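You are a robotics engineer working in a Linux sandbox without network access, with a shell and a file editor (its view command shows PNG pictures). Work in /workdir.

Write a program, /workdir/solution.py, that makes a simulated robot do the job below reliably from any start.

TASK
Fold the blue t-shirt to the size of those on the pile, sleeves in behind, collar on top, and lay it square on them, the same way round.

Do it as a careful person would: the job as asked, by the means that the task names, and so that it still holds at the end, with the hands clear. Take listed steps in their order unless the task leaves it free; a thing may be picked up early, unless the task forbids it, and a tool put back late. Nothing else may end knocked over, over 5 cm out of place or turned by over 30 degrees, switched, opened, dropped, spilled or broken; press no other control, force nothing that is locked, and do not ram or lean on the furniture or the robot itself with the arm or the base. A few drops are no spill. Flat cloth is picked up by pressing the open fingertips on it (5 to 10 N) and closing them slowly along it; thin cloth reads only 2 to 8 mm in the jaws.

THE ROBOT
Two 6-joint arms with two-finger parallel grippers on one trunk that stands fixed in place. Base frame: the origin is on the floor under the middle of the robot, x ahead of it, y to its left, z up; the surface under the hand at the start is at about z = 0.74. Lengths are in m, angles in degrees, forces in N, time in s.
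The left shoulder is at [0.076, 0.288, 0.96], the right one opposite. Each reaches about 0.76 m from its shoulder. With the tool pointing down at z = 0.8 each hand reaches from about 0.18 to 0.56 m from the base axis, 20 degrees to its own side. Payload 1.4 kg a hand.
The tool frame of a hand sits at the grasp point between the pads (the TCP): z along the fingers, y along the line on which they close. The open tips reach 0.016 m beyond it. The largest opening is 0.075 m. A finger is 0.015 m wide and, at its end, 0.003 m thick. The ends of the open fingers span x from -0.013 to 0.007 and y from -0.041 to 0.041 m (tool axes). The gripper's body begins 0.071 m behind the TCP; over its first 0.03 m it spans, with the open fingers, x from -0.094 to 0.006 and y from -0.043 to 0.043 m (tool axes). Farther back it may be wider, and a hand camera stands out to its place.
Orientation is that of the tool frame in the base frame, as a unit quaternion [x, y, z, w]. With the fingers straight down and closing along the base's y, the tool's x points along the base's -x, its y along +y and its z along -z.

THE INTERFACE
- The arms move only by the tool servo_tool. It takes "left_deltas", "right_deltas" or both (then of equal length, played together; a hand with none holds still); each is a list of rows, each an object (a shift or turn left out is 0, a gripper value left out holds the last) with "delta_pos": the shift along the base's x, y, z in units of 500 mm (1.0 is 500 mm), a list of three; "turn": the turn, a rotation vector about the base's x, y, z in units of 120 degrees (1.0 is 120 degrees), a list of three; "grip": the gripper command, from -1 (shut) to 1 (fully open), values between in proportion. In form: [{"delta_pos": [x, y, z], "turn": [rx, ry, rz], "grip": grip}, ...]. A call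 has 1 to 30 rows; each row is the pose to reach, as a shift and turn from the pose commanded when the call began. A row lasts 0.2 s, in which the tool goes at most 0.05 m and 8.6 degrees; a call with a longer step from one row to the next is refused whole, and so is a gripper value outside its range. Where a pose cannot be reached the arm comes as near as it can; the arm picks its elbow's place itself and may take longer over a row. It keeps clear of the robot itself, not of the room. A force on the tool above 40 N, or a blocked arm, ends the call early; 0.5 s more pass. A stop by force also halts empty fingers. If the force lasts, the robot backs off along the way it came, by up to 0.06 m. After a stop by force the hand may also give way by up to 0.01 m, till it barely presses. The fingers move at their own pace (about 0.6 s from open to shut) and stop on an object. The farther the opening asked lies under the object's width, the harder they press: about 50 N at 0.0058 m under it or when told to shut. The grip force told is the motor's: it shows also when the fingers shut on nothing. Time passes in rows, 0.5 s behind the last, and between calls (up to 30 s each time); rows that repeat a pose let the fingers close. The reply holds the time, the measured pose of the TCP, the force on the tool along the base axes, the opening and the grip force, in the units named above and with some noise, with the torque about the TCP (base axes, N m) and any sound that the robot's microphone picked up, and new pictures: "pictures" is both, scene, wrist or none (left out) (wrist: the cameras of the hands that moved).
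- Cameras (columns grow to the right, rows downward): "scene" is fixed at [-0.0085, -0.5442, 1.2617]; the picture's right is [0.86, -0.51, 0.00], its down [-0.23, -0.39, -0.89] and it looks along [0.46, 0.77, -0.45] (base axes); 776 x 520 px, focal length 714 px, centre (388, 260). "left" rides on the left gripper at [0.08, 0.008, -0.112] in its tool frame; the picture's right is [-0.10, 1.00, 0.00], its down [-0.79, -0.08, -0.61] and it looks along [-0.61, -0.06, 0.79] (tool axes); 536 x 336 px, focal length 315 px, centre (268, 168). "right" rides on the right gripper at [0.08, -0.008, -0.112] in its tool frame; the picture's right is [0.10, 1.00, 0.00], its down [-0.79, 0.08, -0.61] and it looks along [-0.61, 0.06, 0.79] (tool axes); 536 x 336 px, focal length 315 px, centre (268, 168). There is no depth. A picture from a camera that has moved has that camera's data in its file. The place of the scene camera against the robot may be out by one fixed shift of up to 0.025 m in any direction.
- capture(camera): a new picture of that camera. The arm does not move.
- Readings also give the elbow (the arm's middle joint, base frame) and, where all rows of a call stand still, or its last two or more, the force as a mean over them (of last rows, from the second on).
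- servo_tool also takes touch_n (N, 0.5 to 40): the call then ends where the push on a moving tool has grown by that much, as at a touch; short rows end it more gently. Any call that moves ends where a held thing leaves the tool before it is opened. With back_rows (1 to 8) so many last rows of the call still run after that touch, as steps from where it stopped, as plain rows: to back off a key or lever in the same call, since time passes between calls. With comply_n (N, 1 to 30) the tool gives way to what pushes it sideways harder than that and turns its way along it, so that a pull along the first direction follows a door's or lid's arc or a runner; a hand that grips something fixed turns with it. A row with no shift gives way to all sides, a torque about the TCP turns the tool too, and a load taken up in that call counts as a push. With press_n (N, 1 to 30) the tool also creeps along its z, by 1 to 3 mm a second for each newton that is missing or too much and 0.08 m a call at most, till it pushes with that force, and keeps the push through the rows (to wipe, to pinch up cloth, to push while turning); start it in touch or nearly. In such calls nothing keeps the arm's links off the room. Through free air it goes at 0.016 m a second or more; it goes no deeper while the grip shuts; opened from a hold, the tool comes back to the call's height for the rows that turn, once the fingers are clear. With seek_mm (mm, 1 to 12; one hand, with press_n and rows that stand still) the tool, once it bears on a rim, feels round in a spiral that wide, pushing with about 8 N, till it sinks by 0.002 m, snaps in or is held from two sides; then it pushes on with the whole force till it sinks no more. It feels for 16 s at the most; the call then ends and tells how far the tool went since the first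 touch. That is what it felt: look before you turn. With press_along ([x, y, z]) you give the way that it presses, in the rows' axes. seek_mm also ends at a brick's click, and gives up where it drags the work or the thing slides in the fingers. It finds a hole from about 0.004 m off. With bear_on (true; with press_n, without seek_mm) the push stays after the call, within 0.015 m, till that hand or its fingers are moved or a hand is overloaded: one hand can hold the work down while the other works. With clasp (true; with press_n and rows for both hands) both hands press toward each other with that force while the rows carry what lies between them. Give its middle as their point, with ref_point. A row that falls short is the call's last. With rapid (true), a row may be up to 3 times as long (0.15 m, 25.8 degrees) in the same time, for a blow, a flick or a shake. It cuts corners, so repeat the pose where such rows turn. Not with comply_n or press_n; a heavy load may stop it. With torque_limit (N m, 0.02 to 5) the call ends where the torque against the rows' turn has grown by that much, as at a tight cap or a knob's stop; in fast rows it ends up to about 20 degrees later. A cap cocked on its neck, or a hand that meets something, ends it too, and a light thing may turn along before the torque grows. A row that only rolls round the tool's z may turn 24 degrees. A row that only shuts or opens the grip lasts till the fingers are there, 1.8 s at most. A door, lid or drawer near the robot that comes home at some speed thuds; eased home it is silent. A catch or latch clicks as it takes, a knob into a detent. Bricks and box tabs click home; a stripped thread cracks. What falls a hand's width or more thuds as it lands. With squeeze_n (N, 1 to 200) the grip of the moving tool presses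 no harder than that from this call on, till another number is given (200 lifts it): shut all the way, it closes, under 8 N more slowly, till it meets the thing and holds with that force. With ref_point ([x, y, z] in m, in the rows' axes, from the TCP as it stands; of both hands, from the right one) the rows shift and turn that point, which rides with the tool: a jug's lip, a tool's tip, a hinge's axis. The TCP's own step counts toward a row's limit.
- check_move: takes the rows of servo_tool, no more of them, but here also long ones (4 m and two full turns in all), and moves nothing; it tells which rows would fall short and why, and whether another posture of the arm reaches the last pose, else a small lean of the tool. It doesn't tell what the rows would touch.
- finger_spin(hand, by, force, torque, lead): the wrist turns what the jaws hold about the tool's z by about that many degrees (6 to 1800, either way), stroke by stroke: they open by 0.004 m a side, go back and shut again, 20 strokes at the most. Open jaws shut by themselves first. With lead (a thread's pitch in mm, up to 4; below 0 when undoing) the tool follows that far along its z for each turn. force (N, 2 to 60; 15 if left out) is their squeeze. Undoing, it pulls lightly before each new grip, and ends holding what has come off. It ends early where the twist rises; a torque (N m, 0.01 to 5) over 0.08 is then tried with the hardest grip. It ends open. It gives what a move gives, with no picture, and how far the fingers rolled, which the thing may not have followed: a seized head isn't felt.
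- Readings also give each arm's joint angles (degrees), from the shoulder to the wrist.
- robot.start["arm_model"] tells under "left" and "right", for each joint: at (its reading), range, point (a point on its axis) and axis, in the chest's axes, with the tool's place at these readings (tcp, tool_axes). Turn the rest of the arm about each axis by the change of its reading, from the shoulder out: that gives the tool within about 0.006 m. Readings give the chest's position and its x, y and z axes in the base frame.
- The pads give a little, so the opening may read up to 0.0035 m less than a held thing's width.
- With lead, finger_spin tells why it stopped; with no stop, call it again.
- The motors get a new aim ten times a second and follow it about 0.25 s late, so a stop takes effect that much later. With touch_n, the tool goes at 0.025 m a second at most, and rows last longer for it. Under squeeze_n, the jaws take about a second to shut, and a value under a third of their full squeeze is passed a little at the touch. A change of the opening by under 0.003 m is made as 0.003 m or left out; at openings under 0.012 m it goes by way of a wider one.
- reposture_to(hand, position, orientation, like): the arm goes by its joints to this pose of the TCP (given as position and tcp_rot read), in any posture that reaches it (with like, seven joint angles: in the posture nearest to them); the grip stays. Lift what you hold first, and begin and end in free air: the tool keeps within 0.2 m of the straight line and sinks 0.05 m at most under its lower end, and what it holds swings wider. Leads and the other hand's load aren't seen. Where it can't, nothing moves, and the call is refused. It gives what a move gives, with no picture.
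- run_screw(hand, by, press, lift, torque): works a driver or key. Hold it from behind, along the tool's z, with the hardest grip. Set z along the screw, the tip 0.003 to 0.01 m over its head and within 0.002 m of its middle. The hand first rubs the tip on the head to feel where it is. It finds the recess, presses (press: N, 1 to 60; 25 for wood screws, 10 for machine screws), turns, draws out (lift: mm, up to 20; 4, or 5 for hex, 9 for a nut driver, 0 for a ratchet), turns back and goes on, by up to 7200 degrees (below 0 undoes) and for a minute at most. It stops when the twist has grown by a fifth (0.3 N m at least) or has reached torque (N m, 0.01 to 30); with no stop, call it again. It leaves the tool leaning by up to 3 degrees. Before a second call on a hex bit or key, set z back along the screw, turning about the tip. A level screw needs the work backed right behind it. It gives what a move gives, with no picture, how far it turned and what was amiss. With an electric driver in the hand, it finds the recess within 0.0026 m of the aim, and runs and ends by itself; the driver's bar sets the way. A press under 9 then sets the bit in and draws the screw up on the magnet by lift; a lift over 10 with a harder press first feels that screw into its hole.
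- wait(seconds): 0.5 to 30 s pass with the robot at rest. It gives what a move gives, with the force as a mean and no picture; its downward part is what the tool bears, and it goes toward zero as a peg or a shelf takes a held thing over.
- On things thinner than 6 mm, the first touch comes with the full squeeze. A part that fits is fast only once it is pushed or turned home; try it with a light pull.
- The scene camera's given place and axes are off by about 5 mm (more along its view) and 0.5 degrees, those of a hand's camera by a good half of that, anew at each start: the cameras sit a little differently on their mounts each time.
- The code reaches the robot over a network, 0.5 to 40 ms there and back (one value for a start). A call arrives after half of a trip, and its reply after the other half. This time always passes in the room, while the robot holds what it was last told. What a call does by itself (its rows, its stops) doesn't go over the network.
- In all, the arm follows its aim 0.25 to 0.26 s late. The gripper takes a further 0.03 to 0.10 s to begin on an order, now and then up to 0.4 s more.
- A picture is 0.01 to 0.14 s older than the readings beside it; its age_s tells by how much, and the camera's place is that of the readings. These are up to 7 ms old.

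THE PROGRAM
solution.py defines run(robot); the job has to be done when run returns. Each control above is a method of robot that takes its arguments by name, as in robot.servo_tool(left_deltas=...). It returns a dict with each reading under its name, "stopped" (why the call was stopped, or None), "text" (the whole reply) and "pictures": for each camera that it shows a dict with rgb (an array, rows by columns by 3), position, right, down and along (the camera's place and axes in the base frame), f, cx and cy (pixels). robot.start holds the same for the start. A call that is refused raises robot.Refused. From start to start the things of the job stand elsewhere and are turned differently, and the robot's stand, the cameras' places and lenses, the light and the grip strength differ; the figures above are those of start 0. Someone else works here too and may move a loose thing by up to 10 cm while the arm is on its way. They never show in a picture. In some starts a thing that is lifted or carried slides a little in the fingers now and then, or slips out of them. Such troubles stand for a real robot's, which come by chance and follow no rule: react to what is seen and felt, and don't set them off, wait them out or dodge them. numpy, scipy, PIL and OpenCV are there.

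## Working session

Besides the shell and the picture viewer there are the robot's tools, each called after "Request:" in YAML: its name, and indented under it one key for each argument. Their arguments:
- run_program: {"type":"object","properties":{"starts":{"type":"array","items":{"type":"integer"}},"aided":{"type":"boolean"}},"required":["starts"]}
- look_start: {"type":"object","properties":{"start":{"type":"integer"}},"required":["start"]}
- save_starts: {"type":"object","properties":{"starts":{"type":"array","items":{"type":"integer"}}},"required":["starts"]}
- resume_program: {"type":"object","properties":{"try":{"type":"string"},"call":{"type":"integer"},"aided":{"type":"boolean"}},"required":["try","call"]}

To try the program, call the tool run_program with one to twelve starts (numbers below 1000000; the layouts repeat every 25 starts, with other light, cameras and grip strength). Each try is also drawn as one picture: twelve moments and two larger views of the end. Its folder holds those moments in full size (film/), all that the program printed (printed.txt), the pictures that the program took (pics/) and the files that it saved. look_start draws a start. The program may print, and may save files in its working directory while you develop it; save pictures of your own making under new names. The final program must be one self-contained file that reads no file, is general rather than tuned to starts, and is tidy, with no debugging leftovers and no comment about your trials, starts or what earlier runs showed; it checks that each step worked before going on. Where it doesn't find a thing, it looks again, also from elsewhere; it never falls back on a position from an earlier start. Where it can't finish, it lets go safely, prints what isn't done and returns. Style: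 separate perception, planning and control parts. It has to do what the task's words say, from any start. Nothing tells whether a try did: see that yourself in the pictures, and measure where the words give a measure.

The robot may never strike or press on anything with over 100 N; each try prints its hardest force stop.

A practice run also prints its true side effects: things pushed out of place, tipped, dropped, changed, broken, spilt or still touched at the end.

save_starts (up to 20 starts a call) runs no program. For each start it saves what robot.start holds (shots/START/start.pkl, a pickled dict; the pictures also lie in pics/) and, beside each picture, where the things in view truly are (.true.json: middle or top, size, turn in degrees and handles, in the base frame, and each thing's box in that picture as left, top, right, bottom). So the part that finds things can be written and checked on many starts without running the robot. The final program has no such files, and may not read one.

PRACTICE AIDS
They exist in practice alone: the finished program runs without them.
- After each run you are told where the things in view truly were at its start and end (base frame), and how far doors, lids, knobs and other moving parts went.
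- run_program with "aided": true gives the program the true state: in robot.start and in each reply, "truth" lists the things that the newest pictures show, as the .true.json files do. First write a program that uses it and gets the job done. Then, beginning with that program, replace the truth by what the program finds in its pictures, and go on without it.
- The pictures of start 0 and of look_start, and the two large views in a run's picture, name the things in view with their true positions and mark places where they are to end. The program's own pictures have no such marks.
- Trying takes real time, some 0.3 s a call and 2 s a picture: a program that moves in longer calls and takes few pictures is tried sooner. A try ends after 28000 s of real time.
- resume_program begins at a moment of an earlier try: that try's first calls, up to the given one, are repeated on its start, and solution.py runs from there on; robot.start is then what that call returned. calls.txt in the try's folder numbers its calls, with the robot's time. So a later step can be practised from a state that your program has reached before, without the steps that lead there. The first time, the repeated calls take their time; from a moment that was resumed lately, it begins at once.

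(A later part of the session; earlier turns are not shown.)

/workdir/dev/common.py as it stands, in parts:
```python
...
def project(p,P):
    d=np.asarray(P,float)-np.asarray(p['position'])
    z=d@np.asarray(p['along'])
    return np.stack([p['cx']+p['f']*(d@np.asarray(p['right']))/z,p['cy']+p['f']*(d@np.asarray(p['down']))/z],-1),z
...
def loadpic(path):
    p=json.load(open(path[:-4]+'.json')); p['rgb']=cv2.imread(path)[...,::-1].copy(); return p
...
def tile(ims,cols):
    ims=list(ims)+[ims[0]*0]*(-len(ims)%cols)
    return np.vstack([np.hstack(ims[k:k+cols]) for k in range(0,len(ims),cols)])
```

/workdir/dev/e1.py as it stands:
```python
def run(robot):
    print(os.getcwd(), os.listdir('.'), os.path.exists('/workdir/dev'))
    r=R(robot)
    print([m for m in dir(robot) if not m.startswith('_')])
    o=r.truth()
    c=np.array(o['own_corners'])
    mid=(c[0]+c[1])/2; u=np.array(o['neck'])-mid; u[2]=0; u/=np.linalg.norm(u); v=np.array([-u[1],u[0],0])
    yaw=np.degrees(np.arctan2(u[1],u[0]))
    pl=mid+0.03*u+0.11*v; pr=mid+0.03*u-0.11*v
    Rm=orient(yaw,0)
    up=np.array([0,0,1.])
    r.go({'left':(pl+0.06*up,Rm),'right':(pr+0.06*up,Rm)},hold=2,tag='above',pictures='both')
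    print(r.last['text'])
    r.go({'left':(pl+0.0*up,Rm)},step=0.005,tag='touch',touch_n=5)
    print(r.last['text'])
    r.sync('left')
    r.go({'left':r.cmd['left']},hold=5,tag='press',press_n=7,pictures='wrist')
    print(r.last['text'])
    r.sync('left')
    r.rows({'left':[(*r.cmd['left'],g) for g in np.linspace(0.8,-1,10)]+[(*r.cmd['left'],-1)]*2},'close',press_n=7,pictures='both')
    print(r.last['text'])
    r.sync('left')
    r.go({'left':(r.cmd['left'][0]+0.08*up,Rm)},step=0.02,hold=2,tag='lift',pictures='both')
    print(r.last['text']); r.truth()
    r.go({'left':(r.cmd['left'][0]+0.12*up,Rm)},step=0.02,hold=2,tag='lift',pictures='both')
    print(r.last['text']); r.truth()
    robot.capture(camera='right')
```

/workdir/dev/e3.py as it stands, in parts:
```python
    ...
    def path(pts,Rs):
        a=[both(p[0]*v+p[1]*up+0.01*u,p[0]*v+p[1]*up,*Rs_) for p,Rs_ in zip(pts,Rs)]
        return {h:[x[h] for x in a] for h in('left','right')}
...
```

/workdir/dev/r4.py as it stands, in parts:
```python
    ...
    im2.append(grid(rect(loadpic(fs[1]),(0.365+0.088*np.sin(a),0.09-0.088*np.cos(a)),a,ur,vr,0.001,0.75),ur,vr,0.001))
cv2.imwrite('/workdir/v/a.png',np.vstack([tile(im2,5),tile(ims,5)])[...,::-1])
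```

```bash
cd /workdir; cat > dev/views.py <<'E'
"""top-down rectified views from the wrist cameras (nominal calibration): rows = starts, cols = chosen picture sets"""
import sys,glob,re,numpy as np,cv2
sys.path.insert(0,'/workdir/dev'); from common import *
run=sys.argv[1]; idx=[int(i) for i in sys.argv[2].split(',')]; cams=sys.argv[3].split(','); w=int(sys.argv[4]); starts=sys.argv[5:]
ims=[]
for s in starts:
    for i in idx:
        for cam in cams:
            fs=sorted(glob.glob(f'/workdir/runs/{run}_start{s}/pics/*_{cam}.png'))
            try: f=fs[i]; im=cv2.imread(f)
            except IndexError: f='none'; im=np.zeros((336,536,3),'u1')
            if cam!='scene': im=im[::-1,::-1]
            im=cv2.resize(im,(w,int(w*336/536)),interpolation=cv2.INTER_AREA); cv2.putText(im,f'{s} {f.split("/")[-1][:-4]}',(3,14),0,0.5,(0,255,255),1); ims.append(im)
n=len(idx)*len(cams)
cv2.imwrite('/workdir/v/a.png',tile(ims,n if n>=3 else n*(4//n)))
E
python dev/views.py 017 3 left,right,scene 536 31 56 81 106 131 156; for s in 31 56 81 106 131 156; do echo $s; grep -A2 "^\[close\]" runs/017_start$s/log.txt | grep -o "gap.*" | tr '\n' ' '; echo; grep TRUTH runs/017_start$s/log.txt | sed -n 2,5p;  grep ">>" runs/017_start$s/log.txt | cut -c1-200; done
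```

```text
31
gap 0.003 52.2 gap 0.0035 51.9 gap 0.0027 51.9 gap 0.0027 52.1 gap 0.0027 51.7 gap 0.0043 51.7 
   TRUTH [[0.36, 0.211, 0.742], [0.545, 0.211, 0.757], [0.453, -0.14, 0.748], [0.273, -0.134, 0.744]] [0.514, -0.22, 0.742] 0.757
   TRUTH [[0.426, 0.198, 0.754], [0.483, 0.215, 0.759], [0.4, -0.133, 0.745], [0.461, -0.15, 0.758]] [0.461, -0.212, 0.742] 0.78
   TRUTH [[0.632, 0.052, 0.753], [0.656, 0.002, 0.759], [0.303, 0.031, 0.745], [0.294, -0.031, 0.759]] [0.231, -0.034, 0.742] 0.777
   TRUTH [[0.643, 0.055, 0.756], [0.676, 0.019, 0.755], [0.611, 0.068, 0.762], [0.653, 0.004, 0.748]] [0.613, 0.008, 0.779] 0.795
56
gap 0.0031 46.6 gap 0.0035 52.0 gap 0.0047 5.9 gap 0.0027 52.2 gap 0.0324 0.1 gap 0.032 0.2 
   TRUTH [[0.359, 0.216, 0.742], [0.542, 0.211, 0.758], [0.446, -0.137, 0.748], [0.264, -0.126, 0.746]] [0.505, -0.217, 0.742] 0.761
   TRUTH [[0.447, 0.196, 0.767], [0.487, 0.217, 0.757], [0.389, -0.125, 0.745], [0.466, -0.144, 0.765]] [0.446, -0.206, 0.742] 0.776
   TRUTH [[0.634, 0.04, 0.769], [0.661, 0.014, 0.757], [0.308, 0.037, 0.745], [0.302, -0.041, 0.764]] [0.237, -0.026, 0.742] 0.775
   TRUTH [[0.629, 0.04, 0.771], [0.66, 0.016, 0.757], [0.512, -0.026, 0.782], [0.584, 0.042, 0.77]] [0.571, -0.077, 0.758] 0.797
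     >> stopped in row 3 (left hand): the held thing left the tool; the commanded pose is now the measured one
     >> stopped in row 1 (left hand): the held thing left the tool; the commanded pose is now the measured one
81
gap 0.0029 47.1 gap 0.0034 52.1 gap 0.0065 6.0 gap 0.0031 51.1 gap 0.004 52.1 gap 0.0079 8.5 
   TRUTH [[0.368, 0.214, 0.742], [0.554, 0.206, 0.759], [0.448, -0.137, 0.749], [0.271, -0.128, 0.743]] [0.51, -0.221, 0.742] 0.759
   TRUTH [[0.447, 0.193, 0.759], [0.482, 0.215, 0.759], [0.397, -0.126, 0.746], [0.436, -0.145, 0.761]] [0.46, -0.21, 0.742] 0.788
   TRUTH [[0.631, 0.037, 0.763], [0.657, 0.012, 0.759], [0.309, 0.038, 0.746], [0.297, -0.004, 0.762]] [0.236, -0.031, 0.742] 0.786
   TRUTH [[0.619, 0.025, 0.747], [0.64, 0.011, 0.757], [0.588, 0.066, 0.758], [0.63, 0.039, 0.753]] [0.602, -0.007, 0.782] 0.798
106
gap 0.0063 6.0 gap 0.003 51.7 gap 0.0027 52.1 gap 0.0033 52.1 gap 0.0 40.3 gap 0.0039 52.2 
   TRUTH [[0.362, 0.223, 0.742], [0.533, 0.213, 0.755], [0.444, -0.129, 0.747], [0.263, -0.119, 0.747]] [0.496, -0.211, 0.745] 0.762
   TRUTH [[0.504, 0.186, 0.759], [0.478, 0.217, 0.751], [0.383, -0.115, 0.748], [0.421, -0.141, 0.758]] [0.431, -0.198, 0.745] 0.783
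   TRUTH [[0.638, 0.013, 0.756], [0.655, 0.052, 0.75], [0.316, 0.022, 0.747], [0.302, -0.021, 0.759]] [0.25, -0.045, 0.742] 0.783
   TRUTH [[0.63, 0.009, 0.757], [0.644, 0.047, 0.75], [0.519, -0.049, 0.786], [0.417, -0.066, 0.741]] [0.578, -0.085, 0.749] 0.8
131
gap 0.003 38.6 gap 0.0035 51.9 gap 0.0038 52.6 gap 0.0029 51.6 gap 0.0018 52.2 gap 0.0038 52.0 
   TRUTH [[0.352, 0.211, 0.742], [0.537, 0.211, 0.757], [0.459, -0.143, 0.752], [0.267, -0.131, 0.741]] [0.513, -0.217, 0.742] 0.758
   TRUTH [[0.462, 0.201, 0.764], [0.459, 0.221, 0.755], [0.406, -0.13, 0.748], [0.471, -0.143, 0.77]] [0.462, -0.203, 0.742] 0.782
   TRUTH [[0.635, 0.02, 0.759], [0.655, 0.029, 0.754], [0.3, 0.031, 0.746], [0.297, -0.035, 0.769]] [0.235, -0.029, 0.742] 0.783
   TRUTH [[0.617, 0.016, 0.758], [0.636, 0.025, 0.752], [0.55, 0.058, 0.756], [0.56, -0.004, 0.747]] [0.552, -0.016, 0.782] 0.803
156
gap 0.0031 42.5 gap 0.0035 39.5 gap 0.0027 51.9 gap 0.0027 51.6 gap 0.0129 0.0 gap 0.0109 1.1 
   TRUTH [[0.365, 0.203, 0.742], [0.551, 0.21, 0.757], [0.471, -0.14, 0.749], [0.289, -0.141, 0.742]] [0.536, -0.221, 0.742] 0.758
   TRUTH [[0.482, 0.193, 0.753], [0.535, 0.211, 0.758], [0.454, -0.137, 0.746], [0.542, -0.134, 0.771]] [0.519, -0.219, 0.742] 0.774
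   TRUTH [[0.638, 0.045, 0.762], [0.66, 0.003, 0.759], [0.304, 0.042, 0.746], [0.317, -0.042, 0.77]] [0.229, -0.031, 0.742] 0.773
   TRUTH [[0.631, 0.007, 0.759], [0.653, 0.0, 0.758], [0.57, 0.069, 0.769], [0.557, 0.002, 0.75]] [0.645, 0.0, 0.769] 0.788
     >> right hand out of reach, approached as far as the arm can: row 2 (row 2: the arm would meet the other arm; short by 0.026 m and 0.0 degrees)
     >> stopped in row 6 (left hand): the held thing left the tool; the commanded pose is now the measured one
```

View /workdir/v/a.png

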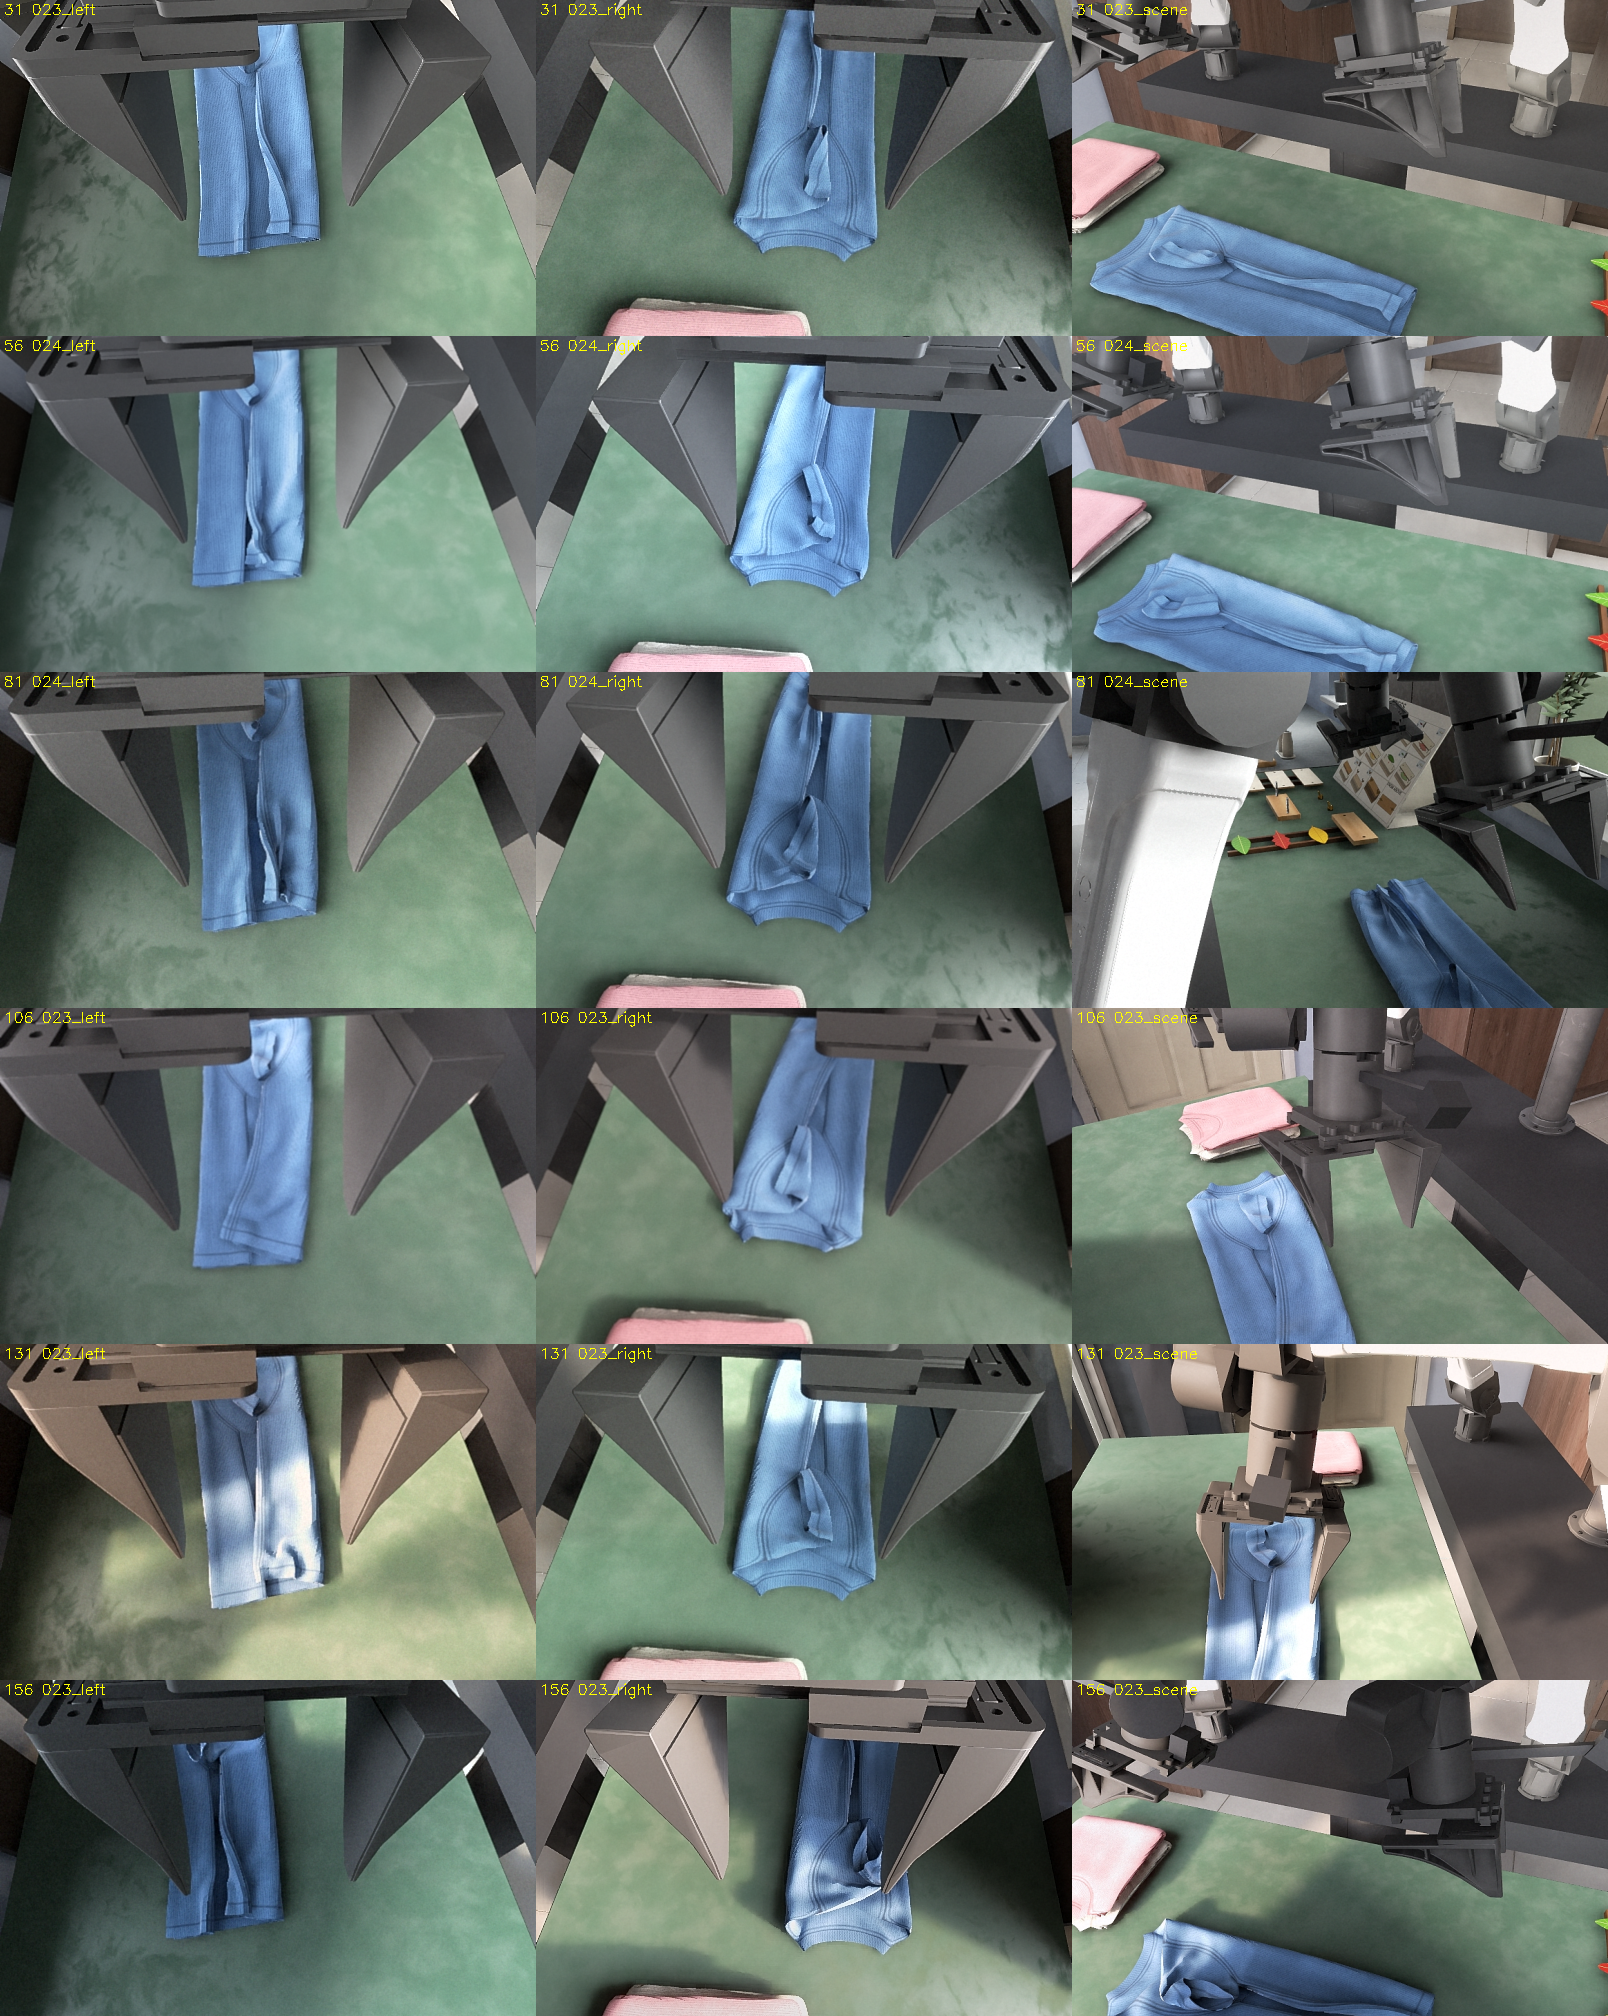

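```bash
cd /workdir; python dev/views.py 017 -3,-2,-1 left,right 320 31 56 81 106 131 156
```

```text
(no output)
```

View /workdir/v/a.png

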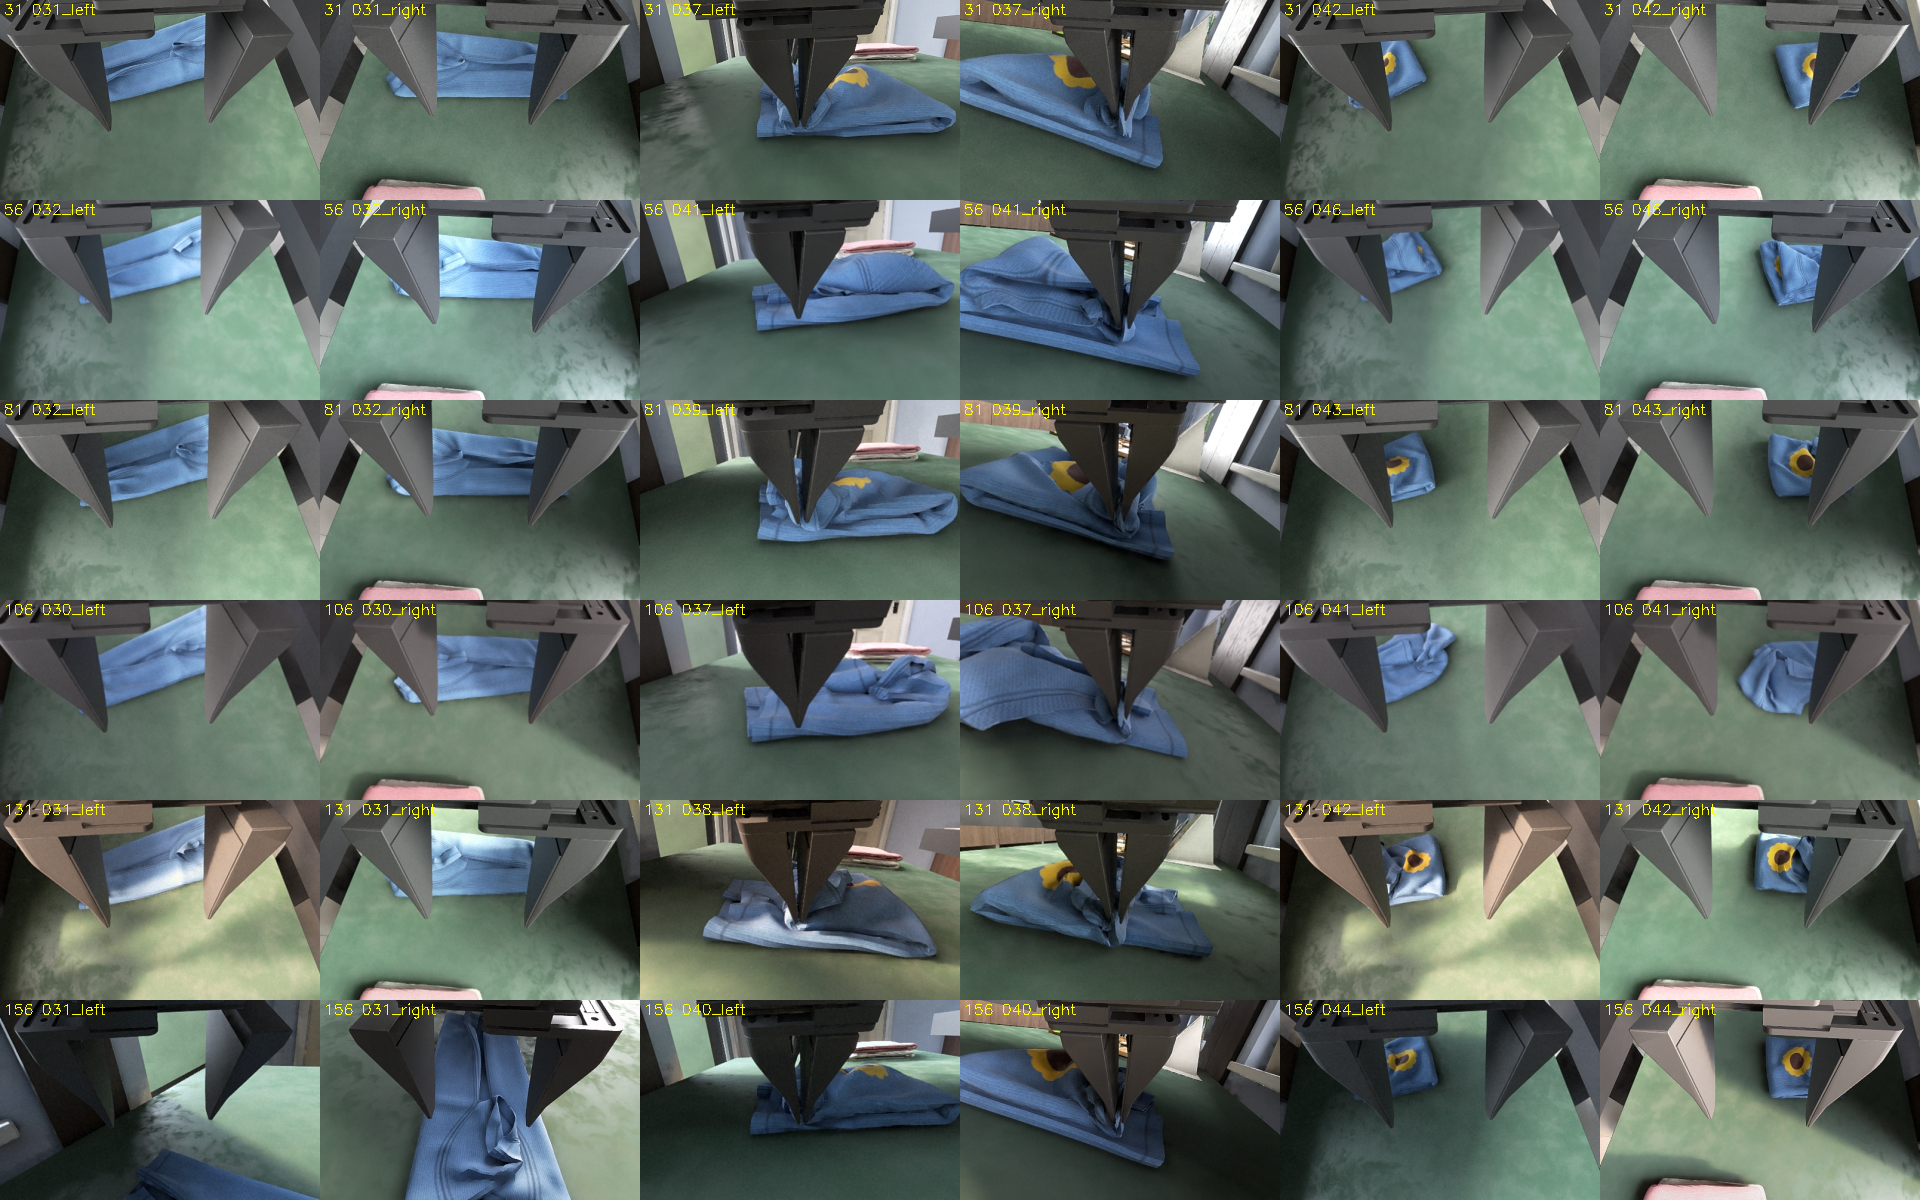

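```bash
cd /workdir; python - <<'E'
import sys,glob,numpy as np,cv2
sys.path.insert(0,'dev'); from common import *
ims=[]
for s,c in((31,(0.59,0)),(81,(0.56,0.01)),(131,(0.53,0.01)),(156,(0.55,0))):
    for cam in('scene','left','right'):
        p=loadpic(sorted(glob.glob(f'runs/017_start{s}/pics/*_{cam}.png'))[-1])
        q,z=project(p,[*c,0.76]); h=int(0.19*p['f']/z)
        M=np.array([[200/h,0,250-q[0]*200/h],[0,200/h,180-q[1]*200/h]])
        im=cv2.warpAffine(p['rgb'][...,::-1],M,(500,360),flags=cv2.INTER_CUBIC)
        if cam!='scene': im=im[::-1,::-1].copy()
        cv2.putText(im,f'{s}',(3,20),0,0.7,(0,255,255),2); ims.append(im)
cv2.imwrite('v/a.png',tile(ims,3))
E
```

```text
(no output)
```

View /workdir/v/a.png

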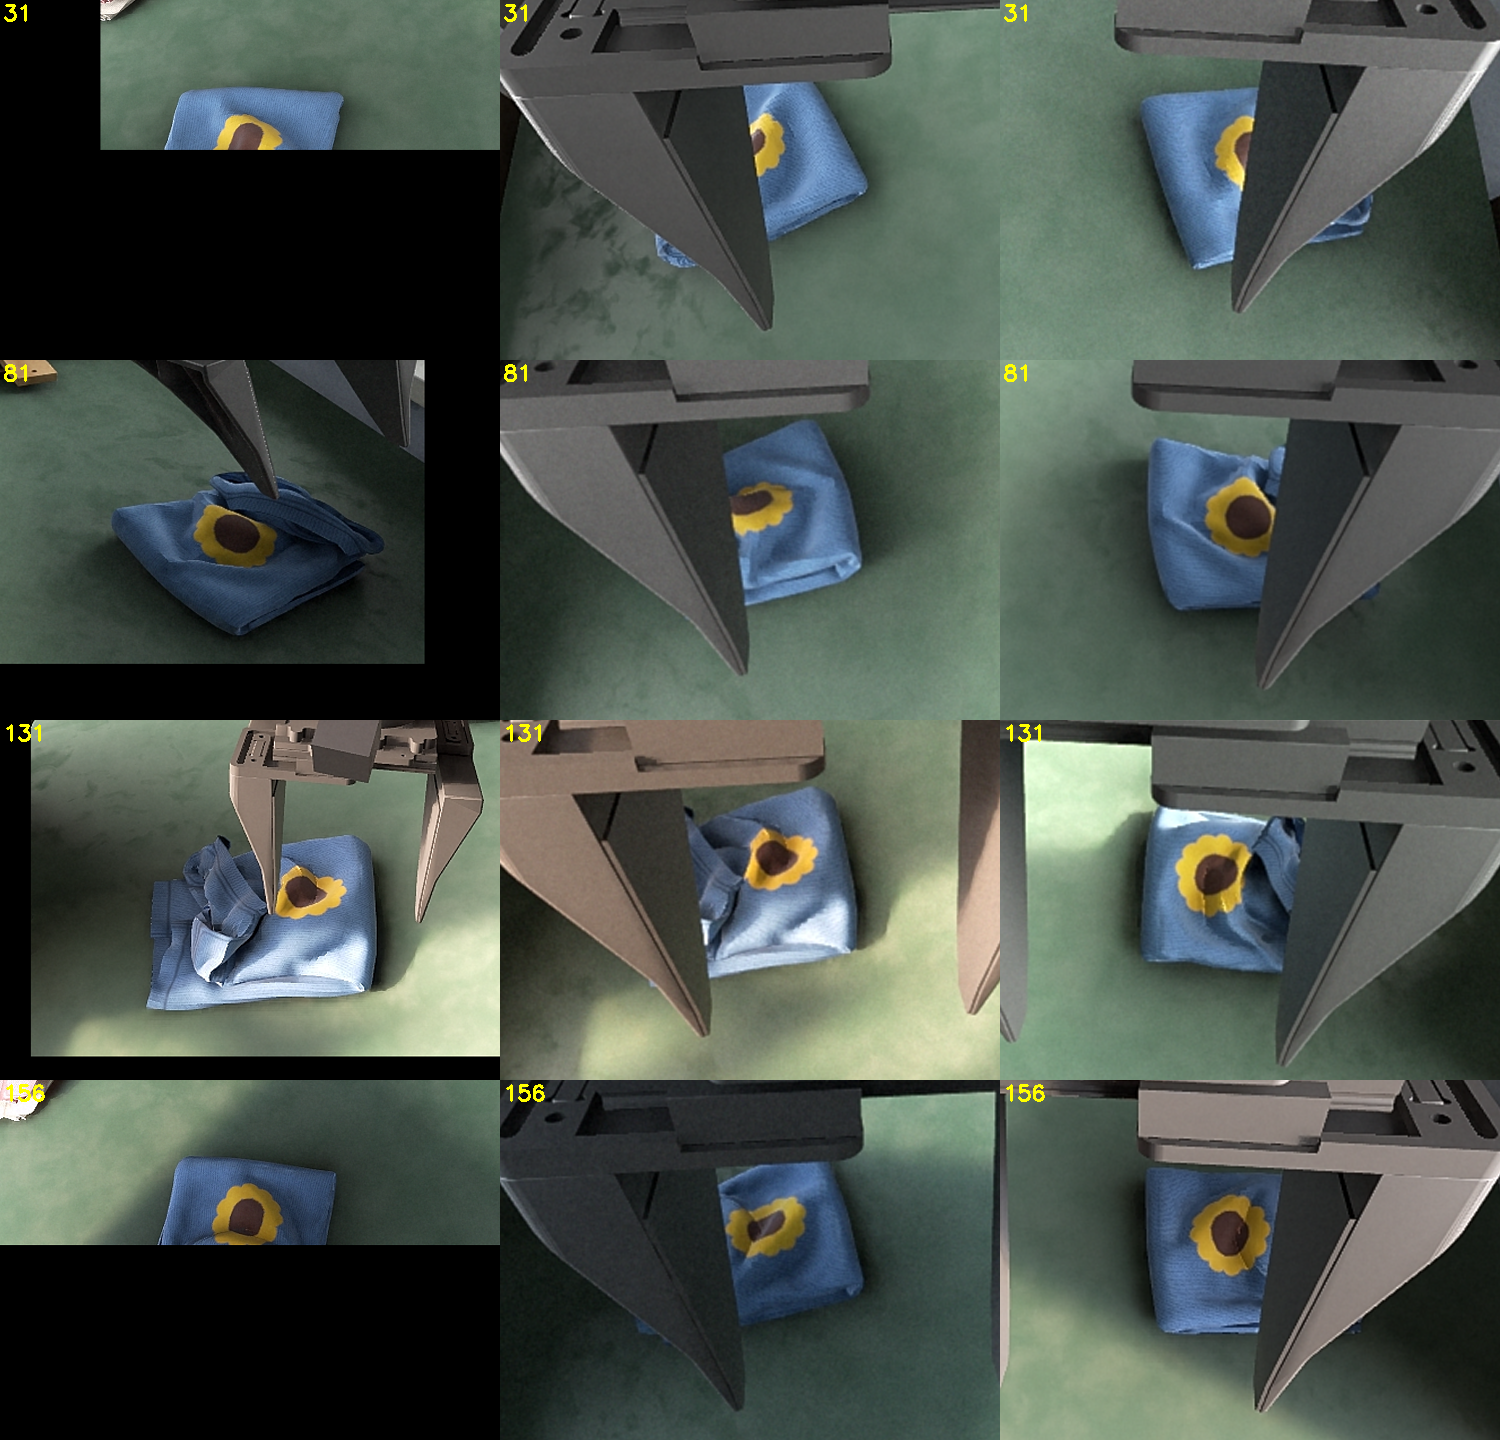

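```bash
cd /workdir; cat dev/e5.py; ls runs | cut -c1-3 | uniq -c | tr '\n' ' '; for r in 005 006 007 008 009 010; do d=$(ls -d runs/${r}_* | head -1); for e in dev/e[1-6].py; do if tail -n $(wc -l < $e) $d/solution.py | cmp -s - $e; then echo $r $e; fi; done; done
```

```text
def ridge(k):
    x,y,yaw,h,pl,pr,lean,half=k
    u,v=uv(yaw); C=np.array([x,y,0.74+h])
    return {'left':tcp(C+half*u,ori(yaw,pl,lean)),'right':tcp(C-half*u,ori(yaw,pr,lean))}
def plan(C,yaw,pl,pr,hf,A,F):
    x,y=C[:2]; u,v=uv(A)
    K=lambda d,*rest:[*(F-d*v)[:2],A,*rest,hf]
    k0=[x,y,yaw,0.06,pl,pr,0,0.18]
    k1=[0.41,0.12,min(55,A),0.2,pl,15,15,hf]
    k2=K(0.02,0.355,20,25,35)
    k2b=K(0.02,0.335,20,25,33)
    k3=K(0.175,0.19,20,10,20)
    k4=K(0.085,0.1,pl*0.7,pr,20)
    k5=K(-0.005,0.018,pl*0.7,pr,18)
    return k0,k1,k2,k2b,k3,k4,k5
def one(k):
    x,y,h,yaw,pitch,lean=k
    return {'right':tcp((x,y,0.74+h),ori(yaw,pitch,lean))}
def cross(k):
    x,y,yaw,h,pl,pr,lean,half=k
    u,v=uv(yaw); C=np.array([x,y,0.74+h])
    return {'left':tcp(C+half*v,ori(yaw-90,pl,-lean)),'right':tcp(C-half*v,ori(yaw+90,pr,lean))}
B=32; E=np.array([0.51,0.03,0])
def plan2(M,A,half):
    u,v=uv(B)
    return [[*M[:2],A,0.06,40,30,0,half],[*M[:2],A,0.2,40,30,15,half+0.002],[*E[:2],B,0.245,40,35,25,half+0.002],[*E[:2],B,0.225,40,35,25,half+0.002],[*(E-0.215*u)[:2],B,0.028,40,30,20,half+0.002]]
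def plan3(K,P,lean,style):
    y0=B-90
    if style=='hang':
        return [[*K[:2],0.05,y0,0,-lean],[K[0]+0.06,K[1]+0.03,0.22,y0,0,-25],[K[0]+0.07,K[1]-0.03,0.30,y0-5,0,-30],[P[0]+0.11,P[1],0.30,-90,0,-30],[P[0]+0.11,P[1],0.265,-90,0,-30],[P[0]-0.10,P[1],0.07,-90,0,-lean]]
    return [[*K[:2],0.05,y0,0,-lean],[K[0]+0.05,K[1]+0.02,0.2,y0,0,-25],[K[0]+0.09,K[1]-0.03,0.25,y0-5,0,-30],[P[0]+0.19,P[1],0.25,-90,0,-40],[P[0]+0.12,P[1],0.16,-90,0,-40],[P[0]+0.0,P[1],0.12,-90,0,-35],[P[0]-0.10,P[1],0.07,-90,0,-lean]]
def pinch(r,hands,opening,force):
    r.press(hands,force)
    n=8
    r.rows({h:[(r.cmd[h][0]+up*0.0003*(i%2),r.cmd[h][1],G(opening*(1-(i+1)/n))) for i in range(n)] for h in hands},'close',pictures='wrist')
VAR={53:(0.075,8,0.062,8,'hang'),78:(0.06,8,0.062,8,'drag'),128:(0.045,8,0.062,8,'hang'),153:(0.06,11,0.07,8,'hang'),178:(0.06,8,0.07,8,'drag'),3:(0.075,8,0.07,8,'drag'),203:(0.06,8,0.062,15,'hang'),228:(0.06,11,0.062,15,'drag')}
def run(robot):
    st=int(os.getcwd().split('start')[-1].split('_')[0])
    op2,f2,half,lean,style=VAR[st]; log('VAR',VAR[st])
    opening,force,pl,hf=0.045,7,35,0.181
    A,F=(48,np.array([0.365,0.09,0]))
    r=R(robot)
    o=r.truth()
    c=np.array(o['own_corners'])
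    mid=(c[0]+c[1])/2; u=np.array(o['neck'])-mid; mid[2]=0.74
    yaw=np.degrees(np.arctan2(u[1],u[0])); u,v=uv(yaw)
    w=0.088; pr=5
    C=mid+0.21*u+w*v
    at=lambda h:ridge([C[0],C[1],yaw,h,pl,pr,0,0.18])
    r.go({'left':at(0.15)['left']},grip=G(opening),tag='above')
    r.go(at(0.03),grip=G(opening),hold=1,tag='above')
    r.go(at(-0.014),step=0.015,hold=3,tag='press')
    pinch(r,HS,opening,force)
    r.go(at(0.06),step=0.02,grip=-1,tag='lift')
    k0,k1,k2,k2b,k3,k4,k5=plan(C,yaw,pl,pr,hf,A,F)
    if not r.play(dense(ridge,[k0,k1,k2]),hold=4,tag='hang'): return
    if not r.play(dense(ridge,[k2,k2b,k3,k4,k5],0.025),hold=1,tag='down'): return
    r.rows({h:[(*r.cmd[h],G(0.02))] for h in HS},'open')
    u,v=uv(A)
    k6=list(k5); k6[0]+=0.015*v[0];k6[1]+=0.015*v[1];k6[3]+=0.05; k7=list(k6); k7[3]+=0.1
    r.play(dense(ridge,[k5,k6,k7]),tag='away')
    r.go({'left':((0.25,0.25,1.0),orient(-20,10)),'right':((0.25,-0.15,1.0),orient(20,10))},grip=G(op2),hold=1,pictures='both'); o=r.truth()
    M=np.array(o['neck'])-(0.434-0.218)*u; M-=v*((M-F)@v+0.088); log('M',M)
    k=plan2(M,A,half)
    at=lambda h:cross([*k[0][:3],h,*k[0][4:]])
    a=cross([*k[0][:3],0.12,*k[0][4:7],0.11])
    r.go(a,tag='above');r.go(at(0.04),hold=1,tag='above'); r.go(at(-0.008),step=0.015,hold=3,tag='press')
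    if r.short: return
    pinch(r,HS,op2,f2)
    r.go(at(0.06),step=0.02,grip=-1,tag='lift',pictures='both')
    if not r.play(dense(cross,k[:3],0.025),hold=3,tag='half',pictures='both'): return
    r.truth()
    if not r.play(dense(cross,k[2:],0.02),hold=1,tag='down',pictures='both'): return
    r.rows({h:[(*r.cmd[h],G(0.03))] for h in HS},'open')
    k6=list(k[-1]);k6[0]-=0.01;k6[3]+=0.08;k6[7]+=0.04
    r.play(dense(cross,[k[-1],k6]),tag='away')
    r.go({'left':((0.25,0.2,1.0),orient(-30,10)),'right':((0.25,-0.15,1.0),orient(30,10))},grip=1,hold=1,tag='packet',pictures='both'); o=r.truth()
    u,v=uv(B); K=E-0.215*u; K=K+u*((np.array(o['neck'])-K)@u-0.222)+u*0.028
    P=np.array([0.377,-0.335]); k=plan3(K,P,lean,style)
    at=lambda h:one([*k[0][:2],h,*k[0][3:]])
    r.go(at(0.06),hold=1,tag='above'); r.go(at(-0.008),step=0.015,hold=3,tag='press',pictures='wrist')
    pinch(r,['right'],0.075,9)
    r.go(at(0.05),step=0.02,grip=-1,tag='lift',pictures='both')
    if not r.play(dense(one,k[:4],0.025),hold=3,tag='carry',pictures='both'): return
    r.truth()
    if not r.play(dense(one,k[3:],0.02),hold=1,tag='down',pictures='both'): return
    r.rows({'right':[(*r.cmd['right'],G(0.03))]},'open')
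    k6=list(k[-1]);k6[0]-=0.03;k6[2]+=0.06
    r.play(dense(one,[k[-1],k6]),tag='away')
    r.go({'right':((0.2,-0.335,1.02),orient(0,10))},grip=1,hold=1,pictures='both'); r.truth()
if __name__=='__main__':
    s0=pickle.load(open('/workdir/shots/3/start.pkl','rb')); arms={h:Arm(s0['arm_model'][h]) for h in HS}
    u,v=uv(24.6); C=np.array([0.302,0.008,0])+0.215*u+0.088*v
    A,F=(48,np.array([0.365,0.09,0]))
    k=plan(C,24.6,35,5,0.183,A,F)
    ikcheck(arms,dense(ridge,k[:3])); ikcheck(arms,dense(ridge,k[2:]))
    M=F-0.088*uv(A)[1]
    ikcheck(arms,dense(cross,plan2(M,A,0.062)),'two')
    for s in('hang','drag'): ikcheck(arms,dense(one,plan3(E-0.19*uv(B)[0],[0.377,-0.335],8,s)),'one')
      1 002       1 004       2 005       1 006       3 007       8 008       8 009       8 010       6 011       1 012       6 013      12 014      12 015       1 016       6 017 006 dev/e3.py
008 dev/e2.py
009 dev/e4.py
010 dev/e5.py
```

```bash
cd /workdir; ls runs/010_start53/pics/*scene.png | xargs -n1 basename | tr '\n' ' '; python dev/views.py 010 1,3,4,6,-1 scene 384 53 128 153 178
```

```text
000_scene.png 014_scene.png 024_scene.png 025_scene.png 026_scene.png 029_scene.png 034_scene.png 035_scene.png 036_scene.png 039_scene.png 
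```

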